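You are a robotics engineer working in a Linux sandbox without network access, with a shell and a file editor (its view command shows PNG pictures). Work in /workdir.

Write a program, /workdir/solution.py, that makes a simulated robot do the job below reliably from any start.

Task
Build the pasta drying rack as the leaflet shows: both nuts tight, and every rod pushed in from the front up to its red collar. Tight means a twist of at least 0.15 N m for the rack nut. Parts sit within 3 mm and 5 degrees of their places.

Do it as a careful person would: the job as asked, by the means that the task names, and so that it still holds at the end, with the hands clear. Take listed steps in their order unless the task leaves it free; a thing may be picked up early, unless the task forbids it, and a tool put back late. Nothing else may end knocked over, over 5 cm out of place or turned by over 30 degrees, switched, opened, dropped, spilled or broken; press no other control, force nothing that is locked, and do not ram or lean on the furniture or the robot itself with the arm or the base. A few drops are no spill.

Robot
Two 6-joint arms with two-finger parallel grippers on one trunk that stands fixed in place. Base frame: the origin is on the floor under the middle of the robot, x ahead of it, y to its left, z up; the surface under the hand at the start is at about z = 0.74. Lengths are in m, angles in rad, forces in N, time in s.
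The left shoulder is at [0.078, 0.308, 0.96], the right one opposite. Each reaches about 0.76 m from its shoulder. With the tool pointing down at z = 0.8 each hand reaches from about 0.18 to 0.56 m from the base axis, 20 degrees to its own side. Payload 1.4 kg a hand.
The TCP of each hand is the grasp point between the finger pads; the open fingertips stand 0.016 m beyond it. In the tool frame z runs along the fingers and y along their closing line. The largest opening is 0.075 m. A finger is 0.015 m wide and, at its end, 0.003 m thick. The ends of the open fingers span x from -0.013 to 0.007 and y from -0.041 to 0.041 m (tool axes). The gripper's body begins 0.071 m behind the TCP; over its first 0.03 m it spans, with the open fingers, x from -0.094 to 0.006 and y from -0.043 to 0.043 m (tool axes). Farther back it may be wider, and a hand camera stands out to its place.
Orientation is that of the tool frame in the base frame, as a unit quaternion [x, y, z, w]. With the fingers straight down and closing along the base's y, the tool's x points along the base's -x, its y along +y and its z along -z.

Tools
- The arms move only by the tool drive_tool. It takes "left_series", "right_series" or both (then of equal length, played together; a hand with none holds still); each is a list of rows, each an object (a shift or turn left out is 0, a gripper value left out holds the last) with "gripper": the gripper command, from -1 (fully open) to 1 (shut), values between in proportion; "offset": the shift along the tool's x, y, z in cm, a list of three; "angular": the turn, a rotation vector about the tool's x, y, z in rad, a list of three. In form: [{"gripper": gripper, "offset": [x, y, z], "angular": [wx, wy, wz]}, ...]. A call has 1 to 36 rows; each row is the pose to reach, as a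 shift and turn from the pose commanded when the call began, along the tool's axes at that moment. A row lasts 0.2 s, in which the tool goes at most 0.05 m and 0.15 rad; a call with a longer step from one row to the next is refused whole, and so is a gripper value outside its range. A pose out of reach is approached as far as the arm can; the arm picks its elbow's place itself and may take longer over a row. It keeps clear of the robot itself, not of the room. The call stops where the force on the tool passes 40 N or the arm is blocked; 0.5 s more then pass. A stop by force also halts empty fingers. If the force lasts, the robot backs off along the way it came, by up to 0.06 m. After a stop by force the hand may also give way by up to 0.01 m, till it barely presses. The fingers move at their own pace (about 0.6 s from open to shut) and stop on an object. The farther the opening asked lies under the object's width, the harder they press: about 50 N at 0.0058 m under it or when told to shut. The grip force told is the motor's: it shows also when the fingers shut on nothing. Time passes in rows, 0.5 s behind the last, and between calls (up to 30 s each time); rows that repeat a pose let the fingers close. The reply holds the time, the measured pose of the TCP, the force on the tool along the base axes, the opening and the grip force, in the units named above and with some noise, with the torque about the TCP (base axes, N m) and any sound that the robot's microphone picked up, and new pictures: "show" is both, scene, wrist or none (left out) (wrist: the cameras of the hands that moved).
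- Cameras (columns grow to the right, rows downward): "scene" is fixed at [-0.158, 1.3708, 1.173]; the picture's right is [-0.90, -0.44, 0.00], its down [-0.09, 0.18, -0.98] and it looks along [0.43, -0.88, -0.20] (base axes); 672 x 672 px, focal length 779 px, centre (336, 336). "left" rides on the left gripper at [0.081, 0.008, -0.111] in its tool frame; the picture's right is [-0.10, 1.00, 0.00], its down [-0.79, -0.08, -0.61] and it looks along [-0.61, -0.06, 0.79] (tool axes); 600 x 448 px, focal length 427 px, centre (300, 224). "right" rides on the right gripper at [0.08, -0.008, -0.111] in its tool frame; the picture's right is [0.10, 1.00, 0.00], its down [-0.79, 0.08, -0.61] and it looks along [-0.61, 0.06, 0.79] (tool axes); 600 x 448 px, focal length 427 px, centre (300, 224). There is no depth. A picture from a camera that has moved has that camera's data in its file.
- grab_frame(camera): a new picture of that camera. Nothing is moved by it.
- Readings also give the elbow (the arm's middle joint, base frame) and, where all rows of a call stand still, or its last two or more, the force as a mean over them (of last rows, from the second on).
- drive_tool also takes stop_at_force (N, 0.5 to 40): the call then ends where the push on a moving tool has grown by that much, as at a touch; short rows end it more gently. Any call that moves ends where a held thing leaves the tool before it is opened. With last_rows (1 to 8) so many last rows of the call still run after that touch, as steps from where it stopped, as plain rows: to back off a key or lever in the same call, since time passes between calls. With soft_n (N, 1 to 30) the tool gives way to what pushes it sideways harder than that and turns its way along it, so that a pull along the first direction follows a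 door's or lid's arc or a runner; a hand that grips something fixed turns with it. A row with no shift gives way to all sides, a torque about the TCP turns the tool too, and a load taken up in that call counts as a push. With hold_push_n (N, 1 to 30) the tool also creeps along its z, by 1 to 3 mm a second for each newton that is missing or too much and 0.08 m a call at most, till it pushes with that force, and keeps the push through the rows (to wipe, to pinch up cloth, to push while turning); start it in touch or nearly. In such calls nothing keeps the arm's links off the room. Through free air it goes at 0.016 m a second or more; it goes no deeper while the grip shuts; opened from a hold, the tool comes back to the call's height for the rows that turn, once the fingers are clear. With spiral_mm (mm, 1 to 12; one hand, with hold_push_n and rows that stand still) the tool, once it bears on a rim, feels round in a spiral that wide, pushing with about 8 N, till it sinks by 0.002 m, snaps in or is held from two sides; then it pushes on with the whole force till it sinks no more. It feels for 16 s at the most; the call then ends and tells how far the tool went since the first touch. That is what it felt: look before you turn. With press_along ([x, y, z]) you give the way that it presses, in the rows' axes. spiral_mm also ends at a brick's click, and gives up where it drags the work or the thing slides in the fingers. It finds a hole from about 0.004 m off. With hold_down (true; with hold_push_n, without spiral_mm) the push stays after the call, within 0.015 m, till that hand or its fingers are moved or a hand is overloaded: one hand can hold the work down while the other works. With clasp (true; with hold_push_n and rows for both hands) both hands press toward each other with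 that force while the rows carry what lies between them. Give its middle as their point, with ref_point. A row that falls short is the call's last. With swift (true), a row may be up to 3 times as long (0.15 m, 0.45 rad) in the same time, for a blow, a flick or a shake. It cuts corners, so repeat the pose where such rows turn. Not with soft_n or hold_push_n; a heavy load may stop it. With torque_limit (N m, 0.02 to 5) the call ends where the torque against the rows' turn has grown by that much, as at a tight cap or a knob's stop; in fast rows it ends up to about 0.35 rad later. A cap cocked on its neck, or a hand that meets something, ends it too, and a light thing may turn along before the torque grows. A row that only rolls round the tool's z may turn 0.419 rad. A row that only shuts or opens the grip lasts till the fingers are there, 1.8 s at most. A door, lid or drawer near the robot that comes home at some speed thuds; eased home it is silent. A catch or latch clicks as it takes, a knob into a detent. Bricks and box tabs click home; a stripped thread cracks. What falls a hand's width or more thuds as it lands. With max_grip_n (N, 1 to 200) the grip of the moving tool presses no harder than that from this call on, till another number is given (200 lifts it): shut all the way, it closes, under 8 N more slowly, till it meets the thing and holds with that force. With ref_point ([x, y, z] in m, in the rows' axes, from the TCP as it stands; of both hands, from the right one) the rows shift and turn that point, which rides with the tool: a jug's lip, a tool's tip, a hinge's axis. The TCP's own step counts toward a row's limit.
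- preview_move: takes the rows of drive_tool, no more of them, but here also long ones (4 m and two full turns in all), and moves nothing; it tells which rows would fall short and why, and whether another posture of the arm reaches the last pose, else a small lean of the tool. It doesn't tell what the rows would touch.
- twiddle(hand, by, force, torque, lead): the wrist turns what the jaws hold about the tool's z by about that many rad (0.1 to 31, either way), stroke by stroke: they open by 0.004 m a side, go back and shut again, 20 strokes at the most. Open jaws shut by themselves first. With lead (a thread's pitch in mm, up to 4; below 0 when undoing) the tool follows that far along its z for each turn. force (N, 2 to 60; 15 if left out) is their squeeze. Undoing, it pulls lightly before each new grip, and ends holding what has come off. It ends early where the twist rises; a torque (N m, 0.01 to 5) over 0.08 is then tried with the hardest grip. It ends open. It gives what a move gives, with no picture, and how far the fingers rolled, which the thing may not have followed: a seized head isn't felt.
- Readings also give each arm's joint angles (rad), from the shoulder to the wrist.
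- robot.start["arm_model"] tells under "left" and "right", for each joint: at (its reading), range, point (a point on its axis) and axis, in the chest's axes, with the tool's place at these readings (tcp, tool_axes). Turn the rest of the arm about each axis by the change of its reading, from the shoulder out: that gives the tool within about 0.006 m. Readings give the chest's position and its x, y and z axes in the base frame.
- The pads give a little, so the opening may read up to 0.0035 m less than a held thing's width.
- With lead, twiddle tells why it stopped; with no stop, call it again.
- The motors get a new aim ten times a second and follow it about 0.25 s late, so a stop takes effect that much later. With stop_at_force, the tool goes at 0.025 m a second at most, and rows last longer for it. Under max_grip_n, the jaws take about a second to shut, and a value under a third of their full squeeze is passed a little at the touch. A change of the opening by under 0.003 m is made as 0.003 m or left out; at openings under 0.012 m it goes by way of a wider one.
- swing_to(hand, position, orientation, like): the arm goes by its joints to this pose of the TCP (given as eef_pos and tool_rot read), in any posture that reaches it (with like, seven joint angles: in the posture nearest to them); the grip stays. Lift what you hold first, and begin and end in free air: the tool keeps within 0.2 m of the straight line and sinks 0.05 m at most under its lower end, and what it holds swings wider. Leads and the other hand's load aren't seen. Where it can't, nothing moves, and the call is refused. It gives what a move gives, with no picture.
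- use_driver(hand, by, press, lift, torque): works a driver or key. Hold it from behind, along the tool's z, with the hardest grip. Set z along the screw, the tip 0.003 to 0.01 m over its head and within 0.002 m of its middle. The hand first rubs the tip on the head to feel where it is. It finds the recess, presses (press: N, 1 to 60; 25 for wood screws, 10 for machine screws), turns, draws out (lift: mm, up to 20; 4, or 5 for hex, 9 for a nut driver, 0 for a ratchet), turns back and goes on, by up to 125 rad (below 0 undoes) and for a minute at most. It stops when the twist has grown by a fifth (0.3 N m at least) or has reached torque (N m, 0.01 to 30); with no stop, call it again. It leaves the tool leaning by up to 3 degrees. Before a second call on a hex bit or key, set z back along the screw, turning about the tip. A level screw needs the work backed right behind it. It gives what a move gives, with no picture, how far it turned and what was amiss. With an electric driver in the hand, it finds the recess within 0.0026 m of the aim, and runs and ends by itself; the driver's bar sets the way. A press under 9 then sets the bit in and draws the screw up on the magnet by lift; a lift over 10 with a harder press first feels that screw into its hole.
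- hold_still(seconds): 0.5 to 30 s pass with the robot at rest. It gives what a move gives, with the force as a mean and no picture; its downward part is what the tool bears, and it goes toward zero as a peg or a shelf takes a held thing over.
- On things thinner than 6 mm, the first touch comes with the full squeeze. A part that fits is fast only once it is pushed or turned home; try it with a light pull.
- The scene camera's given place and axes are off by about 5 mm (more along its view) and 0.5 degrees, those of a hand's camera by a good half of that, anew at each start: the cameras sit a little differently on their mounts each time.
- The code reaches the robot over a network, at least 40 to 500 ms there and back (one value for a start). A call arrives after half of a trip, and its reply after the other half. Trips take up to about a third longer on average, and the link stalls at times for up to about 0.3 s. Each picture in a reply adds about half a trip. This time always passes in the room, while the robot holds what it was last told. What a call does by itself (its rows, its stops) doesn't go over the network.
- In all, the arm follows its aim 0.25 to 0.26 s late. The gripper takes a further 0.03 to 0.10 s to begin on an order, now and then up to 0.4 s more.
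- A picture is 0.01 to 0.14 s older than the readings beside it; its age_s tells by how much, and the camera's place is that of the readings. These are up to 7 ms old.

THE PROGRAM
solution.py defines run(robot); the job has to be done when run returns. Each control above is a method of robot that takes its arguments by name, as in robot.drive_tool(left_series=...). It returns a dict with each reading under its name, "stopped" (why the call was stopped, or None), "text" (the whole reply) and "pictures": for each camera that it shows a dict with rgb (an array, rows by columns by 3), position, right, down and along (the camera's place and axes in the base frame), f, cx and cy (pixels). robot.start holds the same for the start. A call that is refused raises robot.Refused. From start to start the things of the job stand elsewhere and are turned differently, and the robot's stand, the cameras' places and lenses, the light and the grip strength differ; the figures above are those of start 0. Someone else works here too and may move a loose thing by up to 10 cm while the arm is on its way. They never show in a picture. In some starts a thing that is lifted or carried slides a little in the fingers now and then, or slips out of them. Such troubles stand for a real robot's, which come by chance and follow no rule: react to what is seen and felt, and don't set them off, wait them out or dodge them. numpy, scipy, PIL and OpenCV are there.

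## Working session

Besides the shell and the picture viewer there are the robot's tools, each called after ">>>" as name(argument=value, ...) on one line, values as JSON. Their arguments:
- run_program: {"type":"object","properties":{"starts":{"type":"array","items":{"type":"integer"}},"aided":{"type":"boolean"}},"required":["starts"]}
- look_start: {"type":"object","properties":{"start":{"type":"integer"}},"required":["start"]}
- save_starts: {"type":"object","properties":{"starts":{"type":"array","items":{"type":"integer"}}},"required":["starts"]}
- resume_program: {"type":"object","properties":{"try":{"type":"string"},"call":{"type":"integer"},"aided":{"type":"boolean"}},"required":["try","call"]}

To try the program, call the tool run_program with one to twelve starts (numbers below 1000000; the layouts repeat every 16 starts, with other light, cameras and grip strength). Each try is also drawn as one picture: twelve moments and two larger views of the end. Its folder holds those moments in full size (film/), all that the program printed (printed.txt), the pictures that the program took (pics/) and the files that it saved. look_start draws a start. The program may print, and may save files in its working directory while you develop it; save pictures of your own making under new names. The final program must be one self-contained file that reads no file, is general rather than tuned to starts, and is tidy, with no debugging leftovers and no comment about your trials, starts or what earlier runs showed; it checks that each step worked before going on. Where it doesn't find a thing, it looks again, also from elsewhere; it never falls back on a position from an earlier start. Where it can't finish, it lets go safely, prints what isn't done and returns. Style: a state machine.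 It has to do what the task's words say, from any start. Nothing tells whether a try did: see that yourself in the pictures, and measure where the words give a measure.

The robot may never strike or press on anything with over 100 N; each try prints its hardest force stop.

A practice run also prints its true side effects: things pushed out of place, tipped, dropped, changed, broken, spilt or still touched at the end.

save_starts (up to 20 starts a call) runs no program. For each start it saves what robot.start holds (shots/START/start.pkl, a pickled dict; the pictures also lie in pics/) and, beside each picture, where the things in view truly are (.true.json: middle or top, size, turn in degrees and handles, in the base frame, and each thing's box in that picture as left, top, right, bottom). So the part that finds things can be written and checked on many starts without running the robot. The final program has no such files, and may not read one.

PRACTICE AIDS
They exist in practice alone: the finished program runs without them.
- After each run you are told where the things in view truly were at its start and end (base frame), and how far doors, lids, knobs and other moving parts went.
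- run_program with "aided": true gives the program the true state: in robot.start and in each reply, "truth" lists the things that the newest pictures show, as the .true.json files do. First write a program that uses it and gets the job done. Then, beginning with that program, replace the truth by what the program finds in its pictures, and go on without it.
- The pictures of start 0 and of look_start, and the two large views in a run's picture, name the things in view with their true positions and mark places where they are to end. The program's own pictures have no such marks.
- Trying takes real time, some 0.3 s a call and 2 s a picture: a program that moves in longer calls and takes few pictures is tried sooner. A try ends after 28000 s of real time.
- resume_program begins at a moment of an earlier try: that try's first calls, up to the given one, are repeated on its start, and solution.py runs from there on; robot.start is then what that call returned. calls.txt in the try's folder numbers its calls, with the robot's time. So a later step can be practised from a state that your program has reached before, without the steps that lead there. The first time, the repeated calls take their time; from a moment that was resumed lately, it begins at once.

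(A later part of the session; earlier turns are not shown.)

```bash
cd /workdir && cat src/60_skills.py
```

```text
# ---------------------------------------------------------------- grips

# frame: the tool's pose in the part's axes; width: of the part there; opening: of the fingers on the way in.
Grip = namedtuple("Grip", "frame width opening cost")
BACK, LIFT = pose((0, 0, -0.05)), 0.036 * EZ


def grips_of(kind):
    """The ways to hold a part, each for one of its symmetric poses. The dear ones are for parts that have fallen."""
    if kind == "post":
        spots = [(0.17, 35, 0), (0.172, 25, 0.2), (0.165, 47, 0.2), (0.16, 62, 0.6), (0.15, 80, 1.2), (0.12, 70, 1.5),
                 (0.09, 90, 2), (0.085, 120, 2.5), (0.05, 90, 3), (0.1, -90, 3), (0.12, -65, 3), (0.08, -115, 3),
                 (0.025, 120, 3), (0.025, 135, 3.5), (0.165, -75, 3.5), (0.165, -55, 3.5)]
        ways = (0, 0), (0.008, 0), (0.012, -15), (0.012, 15)
        return [Grip(pose((-np.sign(pitch) * shallow, 0, height), hand_axes(tip * DEG, pitch * DEG)), POST_SIDE,
                     0.044 if shallow else 0.06, cost + 200 * shallow + abs(tip) / 20)
                for height, pitch, cost in spots for shallow, tip in (ways if cost > 0.5 else ways[:1])]
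    if kind == "beam":
        level = [Grip(pose(place * EX, hand_axes((yaw - 90) * DEG, np.pi / 2, roll * DEG)) @ pose(-shallow * EZ),
                      BEAM_SIZE[2], 0.06, abs(yaw) / 100 + 20 * abs(place) + 400 * shallow)
                 for place in (0, -0.038, 0.038) for yaw in (0, -15, 15, -30, 30) for roll in (-90, 90)
                 for shallow in (0, 0.006)[:1 + (abs(yaw) < 20)]]
        above = [Grip(pose(rotation=turn(tip * DEG * EX))
                      @ pose((place, 0, 0.007 + abs(lean) / 15000 + abs(tip) / 2700), hand_axes(0, lean * DEG)),
                      BEAM_SIZE[1], 0.048 if tip else 0.06, abs(lean - 10) / 40 + abs(tip) / 8 + 6 * abs(place))
                 for place in (-0.065, 0.04) for lean in (15, 0, 30, -15) for tip in (0, -12, 12, -22, 22)]
        return level + above
    if kind == "nut":
        return [Grip(pose((0.013 if -45 < pitch < 0 else 0.012) * EZ, hand_axes(0, pitch * DEG))
                     @ pose((0.002, 0, -0.0095)), 2 * NUT_RADIUS, 0.045, abs(pitch - 22) / 30 + 3 * (abs(pitch) > 45))
                for pitch in (0, 12, 25, 32, 38, -12, -25, 58, 70, 90, 120, -60, -90, -130, 180)]
    spots = [(-0.042, 0.005, 0), (0.05, 0.005, 1.5), (-0.042, 0.0115, 2), (0.05, 0.0135, 3.5), (-0.085, 0.0115, 4)]
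    return [Grip(pose((place, 0, height), hand_axes(0, pitch * DEG)), 2 * ROD_RADIUS, 0.021,
                 abs(pitch - 30) / 30 + cost) for place, height, cost in spots for pitch in (30, 15, 42, 0, -20)]


def clasped(kind, frame):
    """How a part at this pose in the tool's axes lies once the fingers have shut: square between them."""
    axis = frame[:3, LONG_AXIS[kind]]
    normal = unit(EY - axis * axis[1])
    if kind in ("post", "beam"):
        normal = max(np.vstack([frame[:3, :3].T, -frame[:3, :3].T]), key=lambda face: face[1])
    pivot = frame[:3, 3] - axis * (axis @ frame[:3, 3])
    return shifted(turned(frame, unit(cross(normal, EY)) * np.arccos(min(1, normal[1])), pivot), -pivot[1] * EY)


def symmetries_of(kind):
    if kind == "beam":
        return [pose(rotation=turn(np.pi * axis)) for axis in (0 * EX, EZ, EX, EY)]
    axis, count = {"post": (EZ, 4), "nut": (EZ, 18), "rod": (EX, 12)}[kind]
    return [pose(rotation=turn(2 * np.pi * k / count * axis)) for k in range(count)]


def rests_of(kind):
    """The poses in which a part stays on a level top, against a frame on that top."""
    if kind == "post":
        return [pose((-POST_LENGTH / 2, 0, POST_SIDE / 2), turn(np.pi / 2 * EY))]
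    if kind == "beam":
        return [pose(BEAM_SIZE[2] / 2 * EZ), pose(BEAM_SIZE[1] / 2 * EZ, turn(np.pi / 2 * EX))]
    if kind == "nut":
        return [np.eye(4), pose(NUT_RADIUS * EZ, turn(np.pi / 2 * EY)), pose(NUT_HEIGHT * EZ, turn(np.pi * EY))]
    slope = (COLLAR_RADIUS - ROD_RADIUS) / (ROD_HALF - COLLAR_FRONT)
    return [pose((COLLAR_RADIUS + slope * COLLAR_FRONT) * EZ, turn(slope * EY))]


# ---------------------------------------------------------------- moving, looking, taking

# Standard deviations along and about the world's axes or, for a part in a hand, the tool's.
LYING = np.array([0.004, 0.004, 0.0001, 0.0002, 0.0002, 2 * DEG])
STANDING = np.array([0.004, 0.004, 0.0005, 0.005, 0.005, DEG])
SLIDE = np.array([0.0003] * 3 + [0.004] * 3)
SLIP = np.array([0.002, 0.0004, 0.002, 0.005, 0.025, 0.005])
NUDGED = np.array([0.0002, 0.0002, 0, 0, 0, 0.001])
STRAY = np.array([0.006] * 3 + [0.06] * 3)
LEAN = np.array([0, 0, 0, 0.03, 0, 0])
STILL = np.zeros(6)


class Bench:
    """The skills that the steps of the job are made of."""
    # Poses of the left hand: TCP, then yaw, pitch and roll in degrees. The right hand mirrors them.
    HOME = ((0.25, 0.47, 1.0), 15, 10, 0)
    FIRST_VIEWS = [((0.30, 0.45, 0.98), 10, 10, -60), ((0.30, 0.38, 0.93), 10, 15, 0), ((0.27, 0.30, 0.90), -10, 0, 0),
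                   ((0.29, 0.28, 0.945), -40, 50, 0), ((0.33, 0.18, 1.0), -30, 40, 40),
                   ((0.30, 0.12, 1.02), -50, 45, -50), ((0.28, 0.15, 0.97), -10, 10, 0),
                   ((0.27, 0.30, 0.98), -35, 15, 0)]

    def __init__(self, robot):
        self.robot = robot
        self.world = World(robot)
        self.arms = list(self.world.arms.values())
        self.base, self.beam, self.rest = (self.world.all(kind)[0] for kind in ("base", "beam", "rest"))
        self.posts, self.nuts, self.rods = (self.world.all(kind) for kind in ("post", "nut", "rod"))
        self.homes = {arm: self.posture(arm, self.HOME) for arm in self.arms}
        self.random = np.random.default_rng(0)
        self.first_poses = {}
        self.troubles = 0

    def whim(self):
        """Noise on the costs, so that what has just failed is tried in another way."""
        return self.random.uniform(0, 0.6 * self.troubles)

    # ---- motion

    @staticmethod
    def posture(arm, view, shift=0.0):
        (x, y, z), yaw, pitch, roll = view
        axes = hand_axes(arm.sign * yaw * DEG, pitch * DEG, arm.sign * roll * DEG)
        return arm.solve(shifted(pose((x, arm.sign * y, z), axes), shift))

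    def held(self, arm):
        return next((part for part in self.world.known() if part.parent is arm), None)

    def feel_hold(self, arm):
        part = self.held(arm)
        if part and arm.opening < 0.5 * arm.grip.width:
            self.world.lose(part)
            arm.load = 0
            raise Setback("the %s slipped out of the %s hand" % (part.kind, arm.side))

    def follow(self, arm, path, opening=None, pace=1.0, push=0.0):
        if path is None:
            raise Setback("the %s arm finds no way to a pose" % arm.side)
        stopped = arm.drive(path, opening, pace, push)
        self.feel_hold(arm)
        if stopped:
            raise Setback("the %s arm was stopped: %s" % (arm.side, stopped))

    def travel(self, arm, path, opening):
        """Follows a path through free air, and makes sure of its end."""
        if arm.adrift and not arm.load:
            arm.anchor()
        self.follow(arm, path, opening)
        if np.abs(arm.joints - path[-1]).max() > 0.06:
            dbg('re-anchor', mm(arm.joints - path[-1]))
            arm.anchor()
            self.follow(arm, Space(self.world, arm).route(path[-1]))

    def go(self, arm, joints, opening=None):
        """Goes to a posture by a free way."""
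        if joints is None:
            raise Setback("a pose is out of the %s arm's reach" % arm.side)
        if opening is not None and opening < arm.opening - 0.006:
            arm.set_fingers(opening)
        path = Space(self.world, arm, opening=opening).route(joints)
        if path is None and self.is_idle(arm.partner):
            self.travel(arm.partner, Space(self.world, arm.partner).route(self.homes[arm.partner]), None)
            path = Space(self.world, arm, opening=opening).route(joints)
        self.travel(arm, path, opening)

    def glide(self, arm, *goals, pace=0.6, push=0.0):
        """Goes in straight lines."""
        self.follow(arm, arm.line(goals), pace=pace, push=push)

    def feed(self, arm, goal, way, point, limit, step=0.006):
        """Works the tool to goal along way, pushing harder while it does not get on. Returns what is left."""
        force, left = 0.0, np.inf
        while force <= limit:
            now = (goal[:3, 3] - arm.tool()[:3, 3]) @ way
            dbg('   feed left', mm(now), 'force', force, arm.force)
            if now < 0.0005:
                break
            force += 2.5 if now > left - 0.25 * step else 0
            left = now
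            joints = arm.solve(shifted(goal, -way * max(0, left - step)), arm.joints, margin=0.01)
            if joints is None or arm.lean(joints, force * way, point, 2):
                break
        self.feel_hold(arm)
        return (goal[:3, 3] - arm.tool()[:3, 3]) @ way

    def withdraw(self, arm):
        """Takes a hand that is at work straight back to where it can move freely."""
        goal, arm.retreat = arm.retreat, None
        if goal is not None:
            self.glide(arm, goal, pace=0.5)

    def is_idle(self, arm):
        return self.held(arm) is None and arm.retreat is None

    def park(self, arm):
        if np.abs(arm.joints - self.homes[arm]).max() > 0.1:
            self.go(arm, self.homes[arm], None if self.held(arm) else MAX_OPENING)

    def make_room(self, arm, postures):
        postures = [joints for joints in postures if joints is not None]
        if postures and self.is_idle(arm.partner) and Space(self.world, arm).partner_gap(postures) < 0.03:
            self.park(arm.partner)

    @staticmethod
    def reach(space, tools, least=0.001):
        """A cost for their awkwardness and the postures for a run of tool poses, or None."""
        postures, limits = [], space.arm.limits
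        for tool in tools:
            postures.append(space.arm.solve(tool, postures[-1] if postures else None, margin=0.04 + 5 * least))
            if postures[-1] is None:
                return None
        if not all(space.gap(joints) > least for joints in postures):
            return None
        slack = np.minimum(postures - limits[:, 0], limits[:, 1] - postures).min(0)
        return float(np.maximum(0, [0.3, 0.3, 0.4, 0.25, 0.5, 0.3] - slack).sum() * 4), postures

    def room(self, arm, opening=None, carried=(), ignore=()):
        """The space as it will be with the other arm parked."""
        others = [part for part in self.world.known() if part.is_held()]
        return Space(self.world, arm, list(ignore) + others, list(carried), opening, self.homes[arm.partner])

    def is_clear(self, part, frame, least, bed=None):
        """Whether a part that lies there is clear of the others but its bed, and of the rods' cradles."""
        others = [apply(self.world.where(other), other.cloud)
                  for other in self.world.known() if other not in (part, bed)]
        others += [apply(shifted(place, side * EY), other.cloud) for other, place in self.first_poses.items()
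                   if other.kind == "rod" for side in (-0.018, 0.018)]
        return all(solid.distance(apply(inverse(frame @ solid.frame), np.vstack(others))).min() > least
                   for solid in part.solids)

    # ---- looking

    def watch(self, arm, target, postures=(), elevation=30, distance=0.22, facing=None):
        """Takes a picture of a place, from the side of facing if that can be, clear of the other arm's postures."""
        world = self.world
        spaces = [Space(world, arm, opening=0.07, partner_at=joints) for joints in [None, *postures]]
        near = heading(arm.points[0] - target)
        wanted = near if facing is None else heading(facing)
        views = itertools.product(near + np.arange(-100, 101, 12.5) * DEG, (10, 22, 35, 50, 65), (0, 0.05, 0.11, 0.19))
        views = sorted(views, key=lambda view: abs(wrap(view[0] - wanted)) * 1.5 + abs(view[1] - elevation) / 20
                       + view[2] / 0.08 + self.whim())
        for apart, (azimuth, rise, farther) in itertools.product((0.039, 0.028), views):
            eye = target + (distance + farther) * (turn(azimuth * EZ) @ turn(-rise * DEG * EY))[:, 0]
            axes = hand_axes(azimuth + np.pi, (62 - rise) * DEG)
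            joints = arm.solve(pose(eye - axes @ arm.seat[:3, 3], axes), margin=0.06)
            if joints is None or np.abs(joints - arm.joints).max() < 0.1 or not spaces[0].in_sight(eye, target):
                continue
            is_free = all(space.gap(joints) > 0.018 and space.partner_gap([joints]) > apart for space in spaces)
            path = is_free and spaces[0].route(joints)
            if path:
                dbg('watch', arm.side, 'off', dg(wrap(azimuth - wanted)), 'rise', rise, farther)
                self.travel(arm, path, 0.07)
                return world.look(arm.side)
        return None

    def track(self, camera, spreads, least=0.45):
        """Looks, allowing that some parts have shifted by their spreads, or by much more if they fit badly."""
        world = self.world
        picture = world.grab(camera)
        for part, spread in spreads.items():
            world.loosen(part, spread)
        world.update(picture)
        for part in spreads:
            if part.seen.is_amiss(least):
                world.recover(picture, part)

    def find_base(self, plan):
        reachable = np.array(list(itertools.product(np.arange(0.25, 0.65, 0.005), np.arange(-0.3, 0.3, 0.005))))
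        score, place, yaw = plan.bar(plan.evidence(["brown"], [TABLE + 0.024])[0], *BASE_SIZE[:2], reachable)
        dbg('base', score, place)
        if score < 0.5:
            raise Setback("the base is not to be seen")
        yaw = np.pi / 2 + wrap(yaw - np.pi / 2, np.pi)
        self.world.put(self.base, flat(*place, TABLE + BASE_SIZE[2] / 2, yaw), LYING * [5, 5, 1, 1, 1, 2])

    def admit(self, kind, guesses, spread, pictures):
        """Puts a missing part at the best of the guesses, if its outline is there and is not that of a known one."""
        world, options = self.world, []
        part = next((part for part in world.all(kind) if part.frame is None), None)
        others = [world.where(other)[:3, 3] for other in world.all(kind) if other.frame is not None]

        def is_new(frame):
            return all(norm(other - frame[:3, 3]) > (0.012 if kind == "rod" else 0.02) for other in others)

        for guess in filter(is_new, guesses) if part else ():
            tally, frame = world.trial(part, guess, spread, pictures)
            dbg('admit', kind, mm(frame[:3, 3]), frame[:3, LONG_AXIS.get(kind, 0)].round(2), tuple(tally))
            if tally.share() > 0.45 and is_new(frame):
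                options.append((-tally.score() * tally.share(), frame))
        if options:
            world.put(part, cheapest(options)[1], spread)
        return bool(options)

    def find_parts(self, plan):
        """Finds the parts as they are laid out: in their holders, or on the table."""
< truncated lines 283-352 >
...rms), key=lambda arm: norm(arm.points[0] - place)):
            if len(pictures) < 3:
                self.park(arm.partner)
                for swing, elevation in ((-50, 45), (50, 45), (0, 65))[:3 - len(pictures)]:
                    facing = turn(swing * DEG * EZ) @ (arm.points[0] - place)
                    pictures += filter(None, [self.watch(arm, place, (), elevation, distance, facing)])
        return pictures

    def hunt(self, part):
        """Seeks a part that has been moved or has fallen, and may lie any way. Returns whether it was found."""
        world, pictures, tried = self.world, [self.world.look("scene")], []
        known = [solid.corners(world.where(other)) for other in world.known() if other.kind in MASS
                 and (other.kind == "nut") == (part.kind == "nut") for solid in other.solids]
        last = [] if part.last_pose is None else [part.last_pose]
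        spread = STRAY * ([0.7, 0.7, 0.7, 3, 3, 3] if part.kind == "nut" else 1)

        def middle(frame):
            return apply(frame, part.cloud.mean(0))

        for _ in self.explore(pictures, [middle(frame) for frame in last or [world.where(self.base)]], 14):
            places = [middle(guesses[0]) for guesses in Map(pictures, known).leads(part.kind)]
            places = [place for place in list(map(middle, last)) * part.haunts + places
                      if all(norm(place - other) > 0.04 for other in tried)]
            if places:
                tried.append(places[0])
                pictures += self.inspect(places[0], 0.2 if part.kind == "nut" else 0.28)
                near = [guess for guesses in Map(pictures, known).leads(part.kind)
                        if norm(middle(guesses[0]) - places[0]) < 0.13 for guess in guesses]
                if self.admit(part.kind, near + last * part.haunts, spread, pictures[1:]):
                    world.cover = world.fit(pictures[1:], [part], world.cover, False, worth=0.1)
                    world.absorb()
                    return True
        return False

    # ---- taking and laying down

    def choices(self, part):
        return [(grip.cost, arm, grip) for arm in self.arms for grip in grips_of(part.kind)]

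    def pick_options(self, part, frame, choices):
        """Those of the choices (cost, arm, grip) in which a part at frame can be taken, best first."""
        options, spaces = [], {}
        for cost, arm, grip in ranked(choices):
            if len(options) >= 4 and cost > ranked(options)[3][0]:
                break
            if (arm, grip.opening) not in spaces:
                spaces[arm, grip.opening] = self.room(arm, grip.opening, ignore=[part])
                spaces[arm, grip.opening].add(part, frame)
            for symmetry in symmetries_of(part.kind):
                tool = frame @ symmetry @ grip.frame
                if tool[2, 2] > 0.1 or (part.kind in ("nut", "rod") and abs(tool[2, 1]) > 0.3):
                    continue
                found = self.reach(spaces[arm, grip.opening], [tool, tool @ BACK])
                if found and arm.solve(shifted(tool, LIFT), found[1][0]) is not None:
                    options.append((cost + found[0] + self.whim(), arm, grip, symmetry))
        return ranked(options)

    def meet(self, giver, between):
        """A pose of the giver's tool, easy on both arms, with the other tool at between from it."""
        arms = giver, giver.partner
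        place = self.random.uniform((0.27, -0.12, 0.88), (0.45, 0.12, 1.15))
        easy = np.concatenate([(0.6 * arm.sign, 0, 1.9, 0, np.pi / 2, 0) for arm in arms])
        easy += self.random.normal(0, 1, 12) * np.tile([0.2, 0.2, 0.2, 0.5, 0.4, 0.9], 2)
        joints, weights = easy.copy(), np.r_[[100] * 3, [30] * 3, [12] * 3, np.tile([1, 0.5, 1, 1, 1.5, 0.7], 2)]
        for _ in range(12):
            (first, *screws), (second, *others) = arms[0].nominal(joints[:6]), arms[1].nominal(joints[6:])
            goal = first @ between
            own, other = (np.hstack([cross(axes, frame[:3, 3] - points), axes]).T
                          for frame, (points, axes) in ((goal, screws), (second, others)))
            slopes = np.vstack([np.hstack([-own, other]), np.hstack([0 * own, other])[:3], np.eye(12)])
            miss = np.r_[difference(goal, second), place - second[:3, 3], easy - joints]
            step = np.linalg.lstsq(slopes * weights[:, None], miss * weights, rcond=None)[0]
            joints += step / max(1, np.abs(step).max() / 0.6)
        return arms[0].nominal(joints[:6])[0]

    def plan_hand_over(self, giver, tool, grip_frame, part, choices):
        """Cost, a posture of the giver, whose tool is now so turned, and the grip and symmetry in which the
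        other hand can take the part there in one of the choices. None if there is none."""
        taker, options = giver.partner, []
        pairs = [(cost, grip, symmetry, inverse(grip_frame) @ symmetry @ grip.frame)
                 for cost, arm, grip in ranked(choices) if arm is taker and np.abs(grip.frame[:3, 1]).max() > 0.99
                 for symmetry in symmetries_of(part.kind)]
        pairs = [pair for pair in pairs if giver.hand_gap(pair[3], pair[1].opening) > 0.012]
        carrying = self.room(giver, carried=[(part, inverse(grip_frame))], opening=0.06)
        for count in range(600 if pairs else 0):
            if len(options) >= 8 or (options and count > 150):
                break
            cost, grip, symmetry, between = pairs[int(len(pairs) * self.random.random() ** 2)]
            meeting = self.meet(giver, between)
            given = self.reach(carrying, [meeting, meeting @ BACK], 0.008)
            if given and carrying.gap(given[1][0]) > 0.02:
                space = Space(self.world, taker, [part], [], grip.opening, given[1][0])
                space.add(part, meeting @ inverse(grip_frame))
                taken = self.reach(space, [meeting @ between, meeting @ between @ BACK], 0.002)
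                if taken:
                    swing = norm(difference(meeting, tool)[3:])
                    options.append((cost + given[0] + taken[0] + swing, given[1][0], grip, symmetry))
        dbg('hand-over options', len(pairs), len(options), count if pairs else None, [round(o[0], 2) for o in options])
        return cheapest(options)

    def confirm(self, arm, part):
        """Looks at a part that is about to be taken; it may have been moved."""
        in_hand = part.is_held()
        self.track(arm.side, {part: np.array([1, 1, 1, 5, 5, 5] if in_hand else [1, 1, 0, 0, 0, 5]) * 0.0005})
        dbg('confirm', part.kind, tuple(part.seen))
        if part.seen.is_amiss(0.25):
            if not in_hand:
                self.world.lose(part)
            raise Setback("the %s is not where it was" % part.kind)

    def grasp(self, arm, part, grip, symmetry):
        """Shuts a hand on a part; the other hand lets go if it holds it. The width tells by which sides
        the beam is held."""
        world = self.world
        world.relabel(part, symmetry)

        def goal():
            return world.where(part) @ grip.frame

        postures = [arm.solve(goal() @ BACK), arm.solve(goal())]
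        self.make_room(arm, postures)
        self.go(arm, postures[0], grip.opening)
        self.confirm(arm, part)
        arm.grip, arm.retreat = grip, goal() @ BACK
        self.glide(arm, goal() @ pose((0, 0, -0.025)))
        self.confirm(arm, part)
        self.glide(arm, goal() @ pose((0, 0, -0.015)), goal(), pace=0.4)
        arm.settle(goal(), close=0.0013, square=0.03, tries=3)
        width = arm.set_fingers(0)
        dbg('grasp', part.kind, arm.side, 'width', mm(width), 'miss', mm((inverse(goal()) @ arm.tool())[:3, 3]))
        other = BEAM_SIZE[1:].sum() - grip.width
        if part.kind == "beam" and abs(width - other) < 0.0015:
            quarter = pose(rotation=turn(np.pi / 2 * EX))
            world.relabel(part, quarter)
            arm.grip = grip._replace(frame=inverse(quarter) @ grip.frame, width=other)
        if not -0.005 < width - arm.grip.width < 0.009:
            raise Setback("the %s hand did not get hold of the %s" % (arm.side, part.kind))
        giver, tool = part.parent, arm.tool()
        world.put(part, tool @ clasped(part.kind, inverse(tool) @ world.where(part)), [0.0012] * 3 + [0.02] * 3, arm)
        arm.load, arm.retreat = MASS[part.kind], None
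        if isinstance(giver, Arm):
            self.let_go(giver)

    def check_hold(self, arm):
        """Finds how the held part lies in the fingers now."""
        self.feel_hold(arm)
        part = self.held(arm)
        self.track(arm.side, {part: SLIP}, 0.75)
        if part.seen.is_amiss():
            self.track("scene", {part: SLIP})
        if part.seen.is_amiss() and self.is_idle(arm.partner):
            if self.watch(arm.partner, self.world.where(part)[:3, 3], distance=0.3):
                self.track(arm.partner.side, {part: SLIP})
        if part.seen.is_amiss():
            raise Setback("the %s is not to be made out in the hand" % part.kind)

    def seek_in_hand(self, arm):
        """Tries whether the held part fits better elsewhere in the fingers, as the other hand sees it."""
        part = self.held(arm)
        self.world.loosen(part, SLIP / 2)
        self.world.recover(self.world.look(arm.partner.side), part)

    def let_go(self, arm, retreat=None):
        arm.load, arm.retreat = 0, arm.tool() @ BACK if retreat is None else retreat
        arm.set_fingers(arm.grip.opening)
        self.withdraw(arm)

    def pick_up(self, part, finals, every):
        """Lifts a part in one of the final grips, or else in the one from which it is best handed over."""
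        frame = self.world.where(part)
        option, hand_over = cheapest(self.pick_options(part, frame, finals)), None
        if option is None:
            options = [option for arm in self.arms for option in
                       self.pick_options(part, frame, [choice for choice in every if choice[1] is arm])[:2]]
            if not options:
                raise Setback("the %s is out of reach" % part.kind)
            plans = [self.plan_hand_over(arm, frame @ symmetry @ grip.frame,
                                         inverse(clasped(part.kind, inverse(grip.frame))), part, finals)
                     for _, arm, grip, symmetry in options]
            option, hand_over = min(zip(options, plans), key=lambda pair: pair[0][0] + (pair[1] or [100])[0])
        _, arm, grip, symmetry = option
        dbg('pick', part.kind, arm.side, 'cost %.2f' % option[0], mm(grip.frame[:3, 3]), dg(np.arccos(-grip.frame[2, 2])))
        self.grasp(arm, part, grip, symmetry)
        arm.retreat = shifted(arm.tool(), LIFT)
        self.withdraw(arm)
        self.check_hold(arm)
        return hand_over

    def any_spot(self, part):
        """A random level frame on the table among the parts or, for a post, on the base; and that bed."""
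        if part.kind == "post" and self.random.random() < 0.3:
            x, y, yaw = self.random.uniform(-1, 1, 3) * (0.04, 0.03, 0.6)
            spot = flat(x, y, BASE_SIZE[2] / 2, yaw + np.pi * self.random.integers(2))
            return self.world.where(self.base) @ spot, self.base
        places = [frame[:2, 3] for frame in self.first_poses.values()]
        x, y = self.random.dirichlet([0.1] * len(places)) @ places
        return flat(x, y, TABLE, self.random.uniform(-np.pi, np.pi)), None

    def lay_down(self, arm, wanted=()):
        """Lays the held part on a free spot where it is best taken again, in one of the wanted grips if that can be."""
        world, part, options = self.world, self.held(arm), []
        choices = list(wanted) + [(20 + cost, *choice) for cost, *choice in self.choices(part)]
        space = self.room(arm, arm.grip.opening)
        poses = [rest @ symmetry for rest in rests_of(part.kind) for symmetry in symmetries_of(part.kind)]
        poses = [frame for frame in poses if (frame @ inverse(part.frame))[2, 2] < -0.4]
        for _ in range(2000 if poses else 0):
            spot, bed = self.any_spot(part)
            frame = spot @ poses[self.random.integers(len(poses))]
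            tool = frame @ inverse(part.frame)
            tips = np.vstack([apply(finger, hull.points) for finger, hull in arm.hand(tool, arm.grip.opening)])
            rise = max(0, spot[2, 3] + 0.003 - tips[:, 2].min())
            tool = shifted(tool, rise * EZ)
            found = (rise < 0.01 and self.is_clear(part, frame, 0.03, bed)
                     and self.reach(space, [shifted(tool, 0.04 * EZ), tool, tool @ BACK], -0.003))
            if found:
                cost = found[0] + 100 * rise + (cheapest(self.pick_options(part, frame, choices)) or [100])[0]
                options.append((cost, found[1], frame, rise))
            if len(options) >= 16:
                break
        if not options:
            raise Setback("there is no room to lay the %s down" % part.kind)
        _, postures, frame, rise = cheapest(options)
        dbg('lay down', part.kind, mm(frame[:3, 3]), frame[:3, LONG_AXIS[part.kind]].round(2), _, mm(rise))
        self.make_room(arm, postures)
        self.go(arm, postures[0])
        self.track(arm.side, {part: SLIP}, 0.75)
        arm.retreat, goal = arm.tool(), shifted(frame, rise * EZ) @ inverse(part.frame)
        self.glide(arm, shifted(goal, 0.006 * EZ), pace=0.4)
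        self.feed(arm, shifted(goal, -0.001 * EZ), -EZ, None, 2.5, 0.004)
        arm.relax()
        world.put(part, frame, LYING * [1, 1, 1, 1, 1, 3])
        self.let_go(arm)
        self.track(arm.side, {part: STILL})

    def fetch(self, part, plan):
        """Gets a part into a grip for which plan(arm, grip, least gap) finds a way to put it in, passing it
        from hand to hand or laying it down if need be. Returns the arm and that way."""
        every = self.choices(part)
        finals = [(cost + way[0], arm, grip) for cost, arm, grip in every for way in [plan(arm, grip, 0.003)] if way]
        if not finals:
            raise Setback("neither arm can bring the %s to its place" % part.kind)
        for _ in range(6):
            hand_over = None if part.is_held() else self.pick_up(part, finals, every)
            arm, grip_frame = part.parent, inverse(part.frame)
            way = plan(arm, arm.grip._replace(frame=grip_frame), -0.002)
            if way:
                return arm, way
            hand_over = (hand_over or self.plan_hand_over(arm, arm.tool(), grip_frame, part, finals)
                         or self.plan_hand_over(arm, arm.tool(), grip_frame, part, every))
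            if hand_over is None:
                self.lay_down(arm, finals)
                continue
            self.make_room(arm, hand_over[1:2])
            self.go(arm, hand_over[1])
            self.check_hold(arm)
            self.track("scene", {part: STILL})
            self.grasp(arm.partner, part, *hand_over[2:])
            self.check_hold(arm.partner)
        raise Setback("no grip on the %s lets it be put in" % part.kind)
```

```bash
cd /workdir && sed -n 1,420p src/70_job.py
```

```text
# ---------------------------------------------------------------- the job

class Job(Bench):
    """The leaflet's steps as a state machine. A state does one piece of work and checks it; the next state
    follows from what is then known to be done. A setback leads to RECOVER, too many of them to STOP."""
    MOST_TROUBLES, MOST_SETBACKS = 11, 40
    ROLLS = [pose(rotation=turn(roll * DEG * EX)) for roll in (0, -15, 15, -30, 30)]

    def __init__(self, robot):
        super().__init__(robot)
        self.setbacks = 0
        self.shifted = self.pushed = self.checked = False

    def run(self, state="SURVEY"):
        states = {"SURVEY": self.survey, "SEARCH": self.search, "SHIFT": self.shift_base,
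                  "POST": self.fit_post, "BEAM": self.fit_beam, "NUT": self.fit_nut, "TIGHTEN": self.tighten,
                  "ROD": self.fit_rod, "PRESS": self.press_rod, "CHECK": self.check, "UPRIGHT": self.set_upright,
                  "RECOVER": self.recover}
        while state not in ("DONE", "STOP"):
            dbg('=====', state, 'call', self.robot.n, 't', self.robot.clock); self._state = state; dump_job(self, 'c%d' % self.robot.n)
            try:
                states[state]()
            except (Setback, self.robot.Refused, ValueError) as setback:
                print("%s: %s" % (state, setback))
                dbg('!!!!! SETBACK', state, setback, 'call', self.robot.n)
                self.troubles, self.setbacks = self.troubles + 1, self.setbacks + 1
                is_hopeless = self.troubles >= self.MOST_TROUBLES or self.setbacks >= self.MOST_SETBACKS
                state = "STOP" if is_hopeless else "RECOVER"
            else:
                self.troubles *= state in ("RECOVER", "SEARCH")
                state = self.next_state()
        self.finish()

    def next_state(self):
        def in_work(parts, hosts):
            return any(part.parent in hosts and not part.placed for part in parts)

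        def left(parts):
            return not all(part.placed for part in parts)

        due = {"SURVEY": not self.first_poses, "SEARCH": self.missing(), "SHIFT": not self.shifted,
               "POST": left(self.posts), "BEAM": left([self.beam]),
               "TIGHTEN": in_work(self.nuts, self.posts), "NUT": left(self.nuts),
               "PRESS": in_work(self.rods, [self.beam]), "ROD": left(self.rods), "CHECK": not self.checked,
               "UPRIGHT": self.checked and self.pushed and not -0.0006 < self.beam.frame[1, 3] < 0.0018}
        return next((state for state, is_due in due.items() if is_due), "DONE")

    # ---- finding the parts, and setbacks

    def survey(self):
        pictures, frame = self.first_look(), self.world.where(self.base)
        around = apply(frame, [(end * 0.33, out, 0) for end in (-1, 1) for out in (-0.04, 0.13)])
        for _ in self.explore(pictures, around, 14 * bool(self.missing())):
            self.find_parts(Map(pictures))
            if not self.missing():
                break
        self.first_poses = {part: self.world.where(part) for part in self.world.known()}

    def search(self):
        """Finds a lost part again. A nut on a stud and a rod in a hole belong to the rack."""
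        world, part = self.world, self.missing()[0]
        if not self.hunt(part):
            self.troubles += 2
            raise Setback("a %s is not to be found" % part.kind)
        frame = world.where(part)
        dbg('found', part.kind, mm(apply(frame, part.cloud.mean(0))), frame[:3, LONG_AXIS[part.kind]].round(2))
        for post in self.posts if part.kind == "nut" and self.beam.placed else ():
            x, y, z = (frame - self.nut_seat(post))[:3, 3]
            if np.hypot(x, y) < 0.004 and -0.004 < z < THREAD + 0.003 and frame[2, 2] > 0.8:
                world.put(part, shifted(self.nut_seat(post), max(0, z) * EZ), SLIDE * [1, 1, 3, 1, 1, 0], post)
        if self.hole_of(part) is not None:
            world.put(part, frame, SLIDE * 3, self.beam)

    def free(self, arm):
        """Takes a hand away from its work. A rod that stays in its hole is let go of there."""
        arm.read(self.robot.hold_still(seconds=0.5))
        self.feel_hold(arm)
        part = self.held(arm)
        if arm.retreat is not None and not part:
            arm.set_fingers(arm.grip.opening)
        self.withdraw(arm)
        if part and self.hole_of(part) is not None:
            self.leave_rod(arm, self.hole_of(part), self.rod_out(arm, self.hole_of(part)))

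    def recover(self):
        """Gets the hands clear, and makes sure of what they hold and of the base. A part that fails again
        and again in one grip is laid down and found afresh."""
        for arm in sorted(self.arms, key=self.is_idle, reverse=True):
            self.free(arm)
            part = self.held(arm)
            if part and self.troubles % 3 == 0:
                self.lay_down(arm)
                self.world.lose(part)
            if self.held(arm):
                self.check_hold(arm)
            else:
                with contextlib.suppress(Setback):
                    self.park(arm)
        if not self.first_poses:
            return
        self.track("scene", {self.base: NUDGED * 3})
        if self.base.seen.is_amiss():
            pictures = [self.world.grab("scene")]
            list(self.explore(pictures, [self.world.where(self.base)[:3, 3]], 6))
            self.find_base(Map(pictures))
            self.world.cover = self.world.fit(pictures, [self.base], self.world.cover, False, worth=0.1)
            self.world.absorb()

    def finish(self):
        for arm in self.arms:
            with contextlib.suppress(Setback, self.robot.Refused):
                self.free(arm)
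            with contextlib.suppress(Setback, self.robot.Refused):
                if self.held(arm):
                    self.lay_down(arm)
                self.park(arm)
        undone = [part.kind for part in self.world.parts if part.kind in MASS and not part.placed]
        if undone or not self.checked:
            print("Not done:", ", ".join("%d x %s" % (undone.count(kind), kind) for kind in MASS if kind in undone)
                  or "the last check")
        else:
            print("The rack is built.")

    # ---- making the base's place workable

    def strain(self, base):
        """By how much a rack on a base at this pose would be too near or too far for the rods and the nuts."""
        shoulders = np.array([arm.true(arm.joints)[1][0, :2] for arm in self.arms])
        tails = apply(base, [(hole, ROD_STROKE + ROD_HALF + out, 0) for hole in HOLES for out in (0.012, -0.03, -0.07)])
        studs = apply(base, [(end * HALF_SPAN, 0, 0) for end in (-1, 1)])
        near, far = (np.linalg.norm(points[:, None, :2] - shoulders, axis=2).min(1) for points in (tails, studs))
        middle = np.linalg.norm(base[:2, 3] - shoulders, axis=1)
        return float(np.maximum(0, [0.075 - near.min(), far.max() - 0.515, middle.max() - 0.61]).sum())

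    def push_options(self, frame, way, length):
        """(cost, arm, tool at the start, tool at the end) for pushing the base by the middle of a side."""
        side = frame[:3, 3] - way * (np.abs(way @ frame[:3, :3]) @ BASE_SIZE / 2) + 0.012 * EZ
        tips = np.vstack([corners((-0.013, -0.003, 0.016), (0.007, 0.003, 0.016)),
                          corners((-0.023, -0.007, 0), (0.007, 0.007, 0))])
        for arm in self.arms:
            before, after = self.room(arm, 0), self.room(arm, 0, ignore=[self.base])
            for yaw, pitch in itertools.product((0, -30, 30, -60, 60), (0, 12, 25)):
                axes = hand_axes(heading(side - arm.points[0]) + yaw * DEG, pitch * DEG)
                touch = pose(side - way * (tips @ axes.T @ way).max(), axes)
                start, end = shifted(touch, -0.012 * way), shifted(touch, length * way)
                found = self.reach(before, [shifted(start, 0.05 * EZ), start], 0.003), self.reach(after, [end], 0.003)
                if all(found):
                    yield found[0][0] + found[1][0] + abs(yaw) / 100 - pitch / 50, arm, start, end

    def shift_base(self):
        """Pushes the base a little if the rack could not be built where it lies."""
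        frame, options = self.world.where(self.base), []
        self.shifted = True
        dbg('strain', mm(self.strain(frame)))
        ways = [sign * axis for sign in (-1, 1) for axis in frame[:3, :2].T]
        for way, length in itertools.product(ways, (0.015, 0.025, 0.033)):
            goal = shifted(frame, length * way)
            if self.strain(goal) < self.strain(frame) - 0.003 and self.is_clear(self.base, goal, 0.008):
                options += [(1000 * self.strain(goal) + 50 * length + cost, way, *rest)
                            for cost, *rest in self.push_options(frame, way, length)]
        if not options:
            return
        _, way, arm, start, end = cheapest(options)
        dbg('shift', way, arm.side, mm(start[:3, 3]), mm(end[:3, 3]))
        above = shifted(start, 0.05 * EZ)
        self.make_room(arm, [arm.solve(above), arm.solve(end)])
        self.go(arm, arm.solve(above), 0)
        arm.grip, arm.retreat = Grip(None, 0, 0, 0), above
        self.glide(arm, start, pace=0.4)
        arm.settle(start, close=0.002, square=0.03, tries=2)
        left = self.feed(arm, end, way, None, 20, 0.008)
        self.glide(arm, shifted(arm.tool(), -0.012 * way), pace=0.4)
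        self.withdraw(arm)
        length = (end[:3, 3] - start[:3, 3]) @ way - 0.012
        self.world.put(self.base, shifted(frame, max(0, length - left) * way), LYING * [2, 2, 1, 1, 1, 1])
        self.track(arm.side, {self.base: STILL})
        self.track("scene", {self.base: STILL})
        self.watch(arm, self.world.where(self.base)[:3, 3], elevation=60, distance=0.33)
        dbg('shifted by', mm(difference(self.world.where(self.base), frame)), 'strain', mm(self.strain(self.world.where(self.base))))

    # ---- what the insertions share

    def choose(self, parts, key):
        """The part in a hand, else the loose one for which key is least."""
        loose = [part for part in parts if not part.placed]
        return min(loose, key=lambda part: (not part.is_held(), key(self.world.where(part)[:3, 3])))

    def seating(self, arm, grip, least, part, seat, away, turns=(np.eye(4),)):
        """Cost, postures and turn of the easiest way to bring a part from away to its seat and draw back, or None."""
        empty = self.room(arm, grip.opening, ignore=[part])
        loaded = self.room(arm, grip.width, [(part, inverse(grip.frame))])
        ways = []
        for symmetry in turns:
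            tool = seat @ symmetry @ grip.frame
            found = self.reach(empty, [shifted(tool, away), shifted(tool, away / 2), tool, tool @ BACK], least)
            if found and loaded.gap(found[1][0]) > least:
                ways.append((found[0] + norm(rotvec(symmetry[:3, :3])) * (part.kind == "rod"), found[1], symmetry))
        return cheapest(ways)

    def present(self, arm, host, postures, points, elevation, facings):
        """Takes the held part to the first posture. There the other hand and the room's camera look at the
        points till the part's place against its host is sure. A part that has slid along its own length
        still fits with most of its outline, so one that is not well seen is sought anew."""
        world, part = self.world, self.held(arm)
        planned, sought = inverse(part.frame), False
        self.make_room(arm, postures)
        self.go(arm, postures[0])
        self.check_hold(arm)
        arm.retreat = arm.tool()
        self.track("scene", {host: SLIDE * [1, 1, 0, 0, 0, 0], self.base: NUDGED, part: SLIDE})
        if self.base.seen.is_amiss():
            raise Setback("the base is not where it was")
        for count, facing in enumerate(facings):
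            doubts = [norm(world.doubt(part, host, point)[:3]) for point in points]
            dbg('doubts', mm(doubts))
            if count and max(doubts) < 0.0008:
                break
            if any(self.watch(arm.partner, points[i], postures, elevation, facing=facing)
                   for i in np.argsort(doubts)[::-1]):
                if part.seen.is_amiss(0.7) or (part.seen.share() < 0.7 and not sought):
                    self.seek_in_hand(arm)
                    sought = True
        slip = difference(inverse(part.frame), planned)
        if norm(slip[:3]) > 0.008 or norm(slip[3:]) > 6 * DEG:
            raise Setback("the %s has shifted in the hand" % part.kind)

    def line_up(self, arm, goal, point, miss, within, square=0.012):
        """Brings the held part to goal() till the other hand sees miss() within bounds."""
        part = self.held(arm)
        for _ in range(4):
            self.glide(arm, goal(), pace=0.3)
            arm.settle(goal(), point, square=square)
            self.track(arm.partner.side, {part: SLIDE / 2}, 0.65)
            dbg('line up', part.kind, mm(miss()))
            if miss() < within or part.seen.is_amiss():
                break
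        if miss() > 2.5 * within or part.seen.is_amiss():
            raise Setback("the %s cannot be lined up" % part.kind)

    def lower(self, arm, goal, offsets, height, point, within, force, rest):
        """Lines the held part up at a height over its seat, by its offsets() from there, and works it down
        till less than rest is left. Where it catches it is tried a little to each side. Returns what is left."""
        part, square = self.held(arm), 0.006 if point is None else 0.012
        for aside in 0.0018 * np.array([0 * EX, 0 * EX, EX, -EX, EY, -EY]):
            def miss():
                return np.linalg.norm((offsets() - aside)[:, :2], axis=1).max()

            self.line_up(arm, lambda: shifted(goal(height), aside), point, miss, within, square)
            for down in (0.003, 0.006, 0.009):
                arm.settle(shifted(goal(height - down), aside), point, close=0.0009, square=square, tries=2)
            left = self.feed(arm, goal(0), -EZ, point, force, 0.004 if part.kind == "nut" else 0.006)
            dbg('lowered', part.kind, mm(aside), 'left', mm(left), mm(miss()))
            if left < rest and miss() < 0.009:
                return left
            self.world.loosen(part, 3 * SLIDE)
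            self.world.loosen(self.base, 3 * NUDGED)
        raise Setback("the %s does not go into its place" % part.kind)

    def release(self, arm, frame, spread, host, retreat=None):
        """Lets go of a part that should now be at frame, and measures it. Returns its shift and turn from there."""
        world, part = self.world, self.held(arm)
        world.put(part, frame, STILL, host)
        world.loosen(part, spread, frame)
        meant, tallies = part.frame, []
        self.let_go(arm, retreat)
        for camera in (arm.partner.side, arm.side, "scene"):
            world.loosen(self.base, NUDGED)
            world.look(camera)
            tallies.append(part.seen)
        miss = difference(inverse(meant) @ part.frame, np.eye(4))
        dbg('released', part.kind, [tuple(t) for t in tallies], mm(miss[:3]), dg(miss[3:]))
        if sum(tallies, UNSEEN).is_amiss(0.35) and max(tally.share() for tally in tallies) < 0.55:
            world.lose(part)
            raise Setback("the %s did not stay in its place" % part.kind)
        return miss

    # ---- posts

    def socket(self, end):
        return self.world.where(self.base) @ pose((end * HALF_SPAN, 0, BASE_SIZE[2] / 2))

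    def fit_post(self):
        world = self.world
        taken = [np.sign(post.frame[0, 3]) for post in self.posts if post.placed]
        end = next(end for end in (1, -1) if end not in taken)
        post = self.choose(self.posts, lambda place: norm(place - self.socket(end)[:3, 3]))
        arm, (_, postures, symmetry) = self.fetch(post, lambda *choice: self.seating(
            *choice, post, self.socket(end), 0.048 * EZ, symmetries_of("post")))

        def goal(height):
            return shifted(self.socket(end) @ symmetry, height * EZ) @ inverse(post.frame)

        def offsets():
            return apply(world.where(post), [-TENON_LENGTH * EZ]) - self.socket(end)[:3, 3]

        rim = self.socket(end)[:3, 3]
        sides = apply(self.socket(end), [(-end, 0.3, 0), (-0.3 * end, 1, 0), (-end, -0.5, 0)]) - rim
        self.present(arm, self.base, postures, [rim + 0.012 * EZ], 35, sides)
        self.lower(arm, goal, offsets, TENON_LENGTH + 0.005, rim, 0.0012, 8, 0.003)
        arm.lean(None, -12 * EZ, rim)
        arm.relax()
        self.feel_hold(arm)
        off = self.release(arm, self.socket(end) @ symmetry, [0.0004, 0.0004, 0.001, 0.015, 0.015, 0.01], self.base)
        if norm(off[:3]) > 0.002 or norm(off[3:5]) > 3 * DEG:
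            raise Setback("the post does not stand right")
        post.placed = True

    # ---- beam

    def beam_seat(self):
        right, left = sorted((apply(self.world.where(post), POST_LENGTH * EZ) for post in self.posts),
                             key=lambda top: top[1])
        return flat(*((left + right) / 2 + BEAM_SIZE[2] / 2 * EZ), heading(left - right))

    def fit_beam(self):
        world, beam = self.world, self.beam
        for arm in filter(self.is_idle, self.arms):
            self.park(arm)
        arm, (_, postures, _) = self.fetch(beam, lambda arm, grip, least: grip.width == BEAM_SIZE[2] and self.seating(
            arm, grip, least, beam, self.beam_seat(), (STUD_LENGTH + 0.018) * EZ))

        def goal(height):
            return shifted(self.beam_seat(), height * EZ) @ inverse(beam.frame)

        def tips():
            return apply(self.beam_seat(), [(end * HALF_SPAN, 0, STUD_LENGTH - BEAM_SIZE[2] / 2) for end in (-1, 1)])

        def offsets():
            return apply(world.where(beam), [(end * HALF_SPAN, 0, -BEAM_SIZE[2] / 2) for end in (-1, 1)]) - tips()

        self.present(arm, self.base, postures, tips(), 15, [None, -EX, arm.sign * -EY])
        self.lower(arm, goal, offsets, STUD_LENGTH + 0.006, None, 0.0016, 8, 0.003)
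        arm.relax()
        self.feel_hold(arm)
        off = self.release(arm, self.beam_seat(), [0.001, 0.001, 0.001, 0.01, 0.005, 0.004], self.base)
        if off[2] + abs(off[4]) * HALF_SPAN > 0.0025:
            raise Setback("the beam does not lie on the posts")
        for post in self.posts:
            world.put(post, world.where(post), [0.0005, 0.0005, 0.0003, 0.003, 0.003, 0.01], beam)
        beam.placed = True

    # ---- nuts

    def nut_seat(self, post):
        return pose(apply(self.world.where(post), (POST_LENGTH + BEAM_SIZE[2]) * EZ))

    def stroke(self, arm, grip, least, post):
        """Cost and headings of the widest easy clockwise stroke of a hand about a post's stud, or None."""
        seat, space = self.nut_seat(post), self.room(arm, grip.opening, ignore=self.nuts)
        yaws = heading(seat[:3, 3] - arm.points[0]) + np.arange(60, -61, -15) * DEG
        tools = [seat @ pose(rotation=turn(yaw * EZ)) @ grip.frame for yaw in yaws]
        found = [self.reach(space, [tool, shifted(tool, 0.035 * EZ)], least - 0.003) for tool in tools]
        return cheapest((max(one[0] for one in found[first:last + 1]) + 6 / (last - first), yaws[first:last + 1])
                        for first, last in itertools.combinations(range(len(yaws)), 2)
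                        if last - first > 1 and all(found[first:last + 1]))

    def fit_nut(self):
        world = self.world
        post = max((post for post in self.posts if not any(nut.parent is post for nut in self.nuts)),
                   key=lambda post: world.where(post)[1, 3])
        nut = self.choose(self.nuts, lambda place: -place[1] + self.whim())
        arm, (_, yaws) = self.fetch(nut, lambda *choice: self.stroke(*choice, post))

        def goal(height, yaw=yaws[0]):
            return self.nut_seat(post) @ pose(height * EZ, turn(yaw * EZ)) @ inverse(nut.frame)

        def offsets():
            return (world.where(nut) - self.nut_seat(post))[None, :3, 3]

        postures = [arm.solve(goal(0.03))] + [arm.solve(goal(0, yaw)) for yaw in yaws[::2]]
        tip = self.nut_seat(post)[:3, 3] + STUD_FREE * EZ
        self.present(arm, post, postures, [tip + 0.006 * EZ], 10, [-arm.sign * EY - 0.3 * EX, -EX])
        left = self.lower(arm, goal, offsets, STUD_FREE + 0.004, tip, 0.001, 2.5, THREAD + 0.0025)
        with contextlib.suppress(Setback):
            self.glide(arm, *(goal(left, yaw) for yaw in yaws[1:]), pace=0.7, push=-2 * EZ)
        self.feel_hold(arm)
        off = self.release(arm, shifted(self.nut_seat(post), THREAD * EZ), [0.001, 0.001, 0.002, 0.01, 0.01, 0], post,
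                           shifted(arm.tool(), 0.028 * EZ))
        if norm(off[:2]) > 0.003 or off[2] > 0.004:
            world.put(nut, world.where(nut), SLIDE)
            raise Setback("the nut does not sit on the stud")

    def reach_nut(self, nuts):
        """Brings an open hand over the nut that is easiest to turn. Returns the nut, the arm and its stroke."""
        option = cheapest((grip.cost + way[0] + self.whim(), nut, arm, grip, way[1])
                          for nut, arm, grip in itertools.product(nuts, self.arms, grips_of("nut"))
                          for way in [self.stroke(arm, grip, 0.003, nut.parent)] if way)
        if option is None:
            raise Setback("neither arm can turn the nut")
        _, nut, arm, grip, yaws = option
        dbg('reach nut', arm.side, dg(np.arccos(-grip.frame[2, 2])), dg(yaws))
        postures = [arm.solve(self.nut_seat(nut.parent) @ pose(height * EZ, turn(yaw * EZ)) @ grip.frame)
                    for height, yaw in [(0.032, yaws[-1])] + [(0.002, yaw) for yaw in yaws[::2]]]
        self.make_room(arm, postures)
        self.go(arm, postures[0], grip.opening)
        self.confirm(arm, nut)
        arm.grip, arm.retreat = grip, arm.tool()
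        return nut, arm, yaws

    def tighten(self):
        """Turns a nut stroke by stroke in a light grip, which slips when it is down, and then wrings it."""
        nut, arm, yaws = self.reach_nut([nut for nut in self.nuts if nut.parent in self.posts and not nut.placed])
        post, gap = nut.parent, np.clip(nut.frame[2, 3] - POST_LENGTH - BEAM_SIZE[2], 0, THREAD)

        def goal(yaw):
            return self.nut_seat(post) @ pose((max(0, gap) + 0.0005) * EZ, turn(yaw * EZ)) @ arm.grip.frame

        def yaw_now():
            middle = yaws.mean()
            return middle + difference(arm.tool(), goal(middle))[5]

        def regrip(yaw, force):
            arm.set_fingers(2 * NUT_RADIUS + 0.008)
            self.glide(arm, *map(goal, np.linspace(yaw_now(), yaw, 9)), pace=1.3)
            if norm(difference(goal(yaw), arm.tool())[:3]) > 0.002:
                arm.settle(goal(yaw), close=0.0015, square=0.03, tries=2)
            if abs(arm.set_fingers(0, force) - 2 * NUT_RADIUS) > 0.004:
                raise Setback("the %s hand lost the nut" % arm.side)
```

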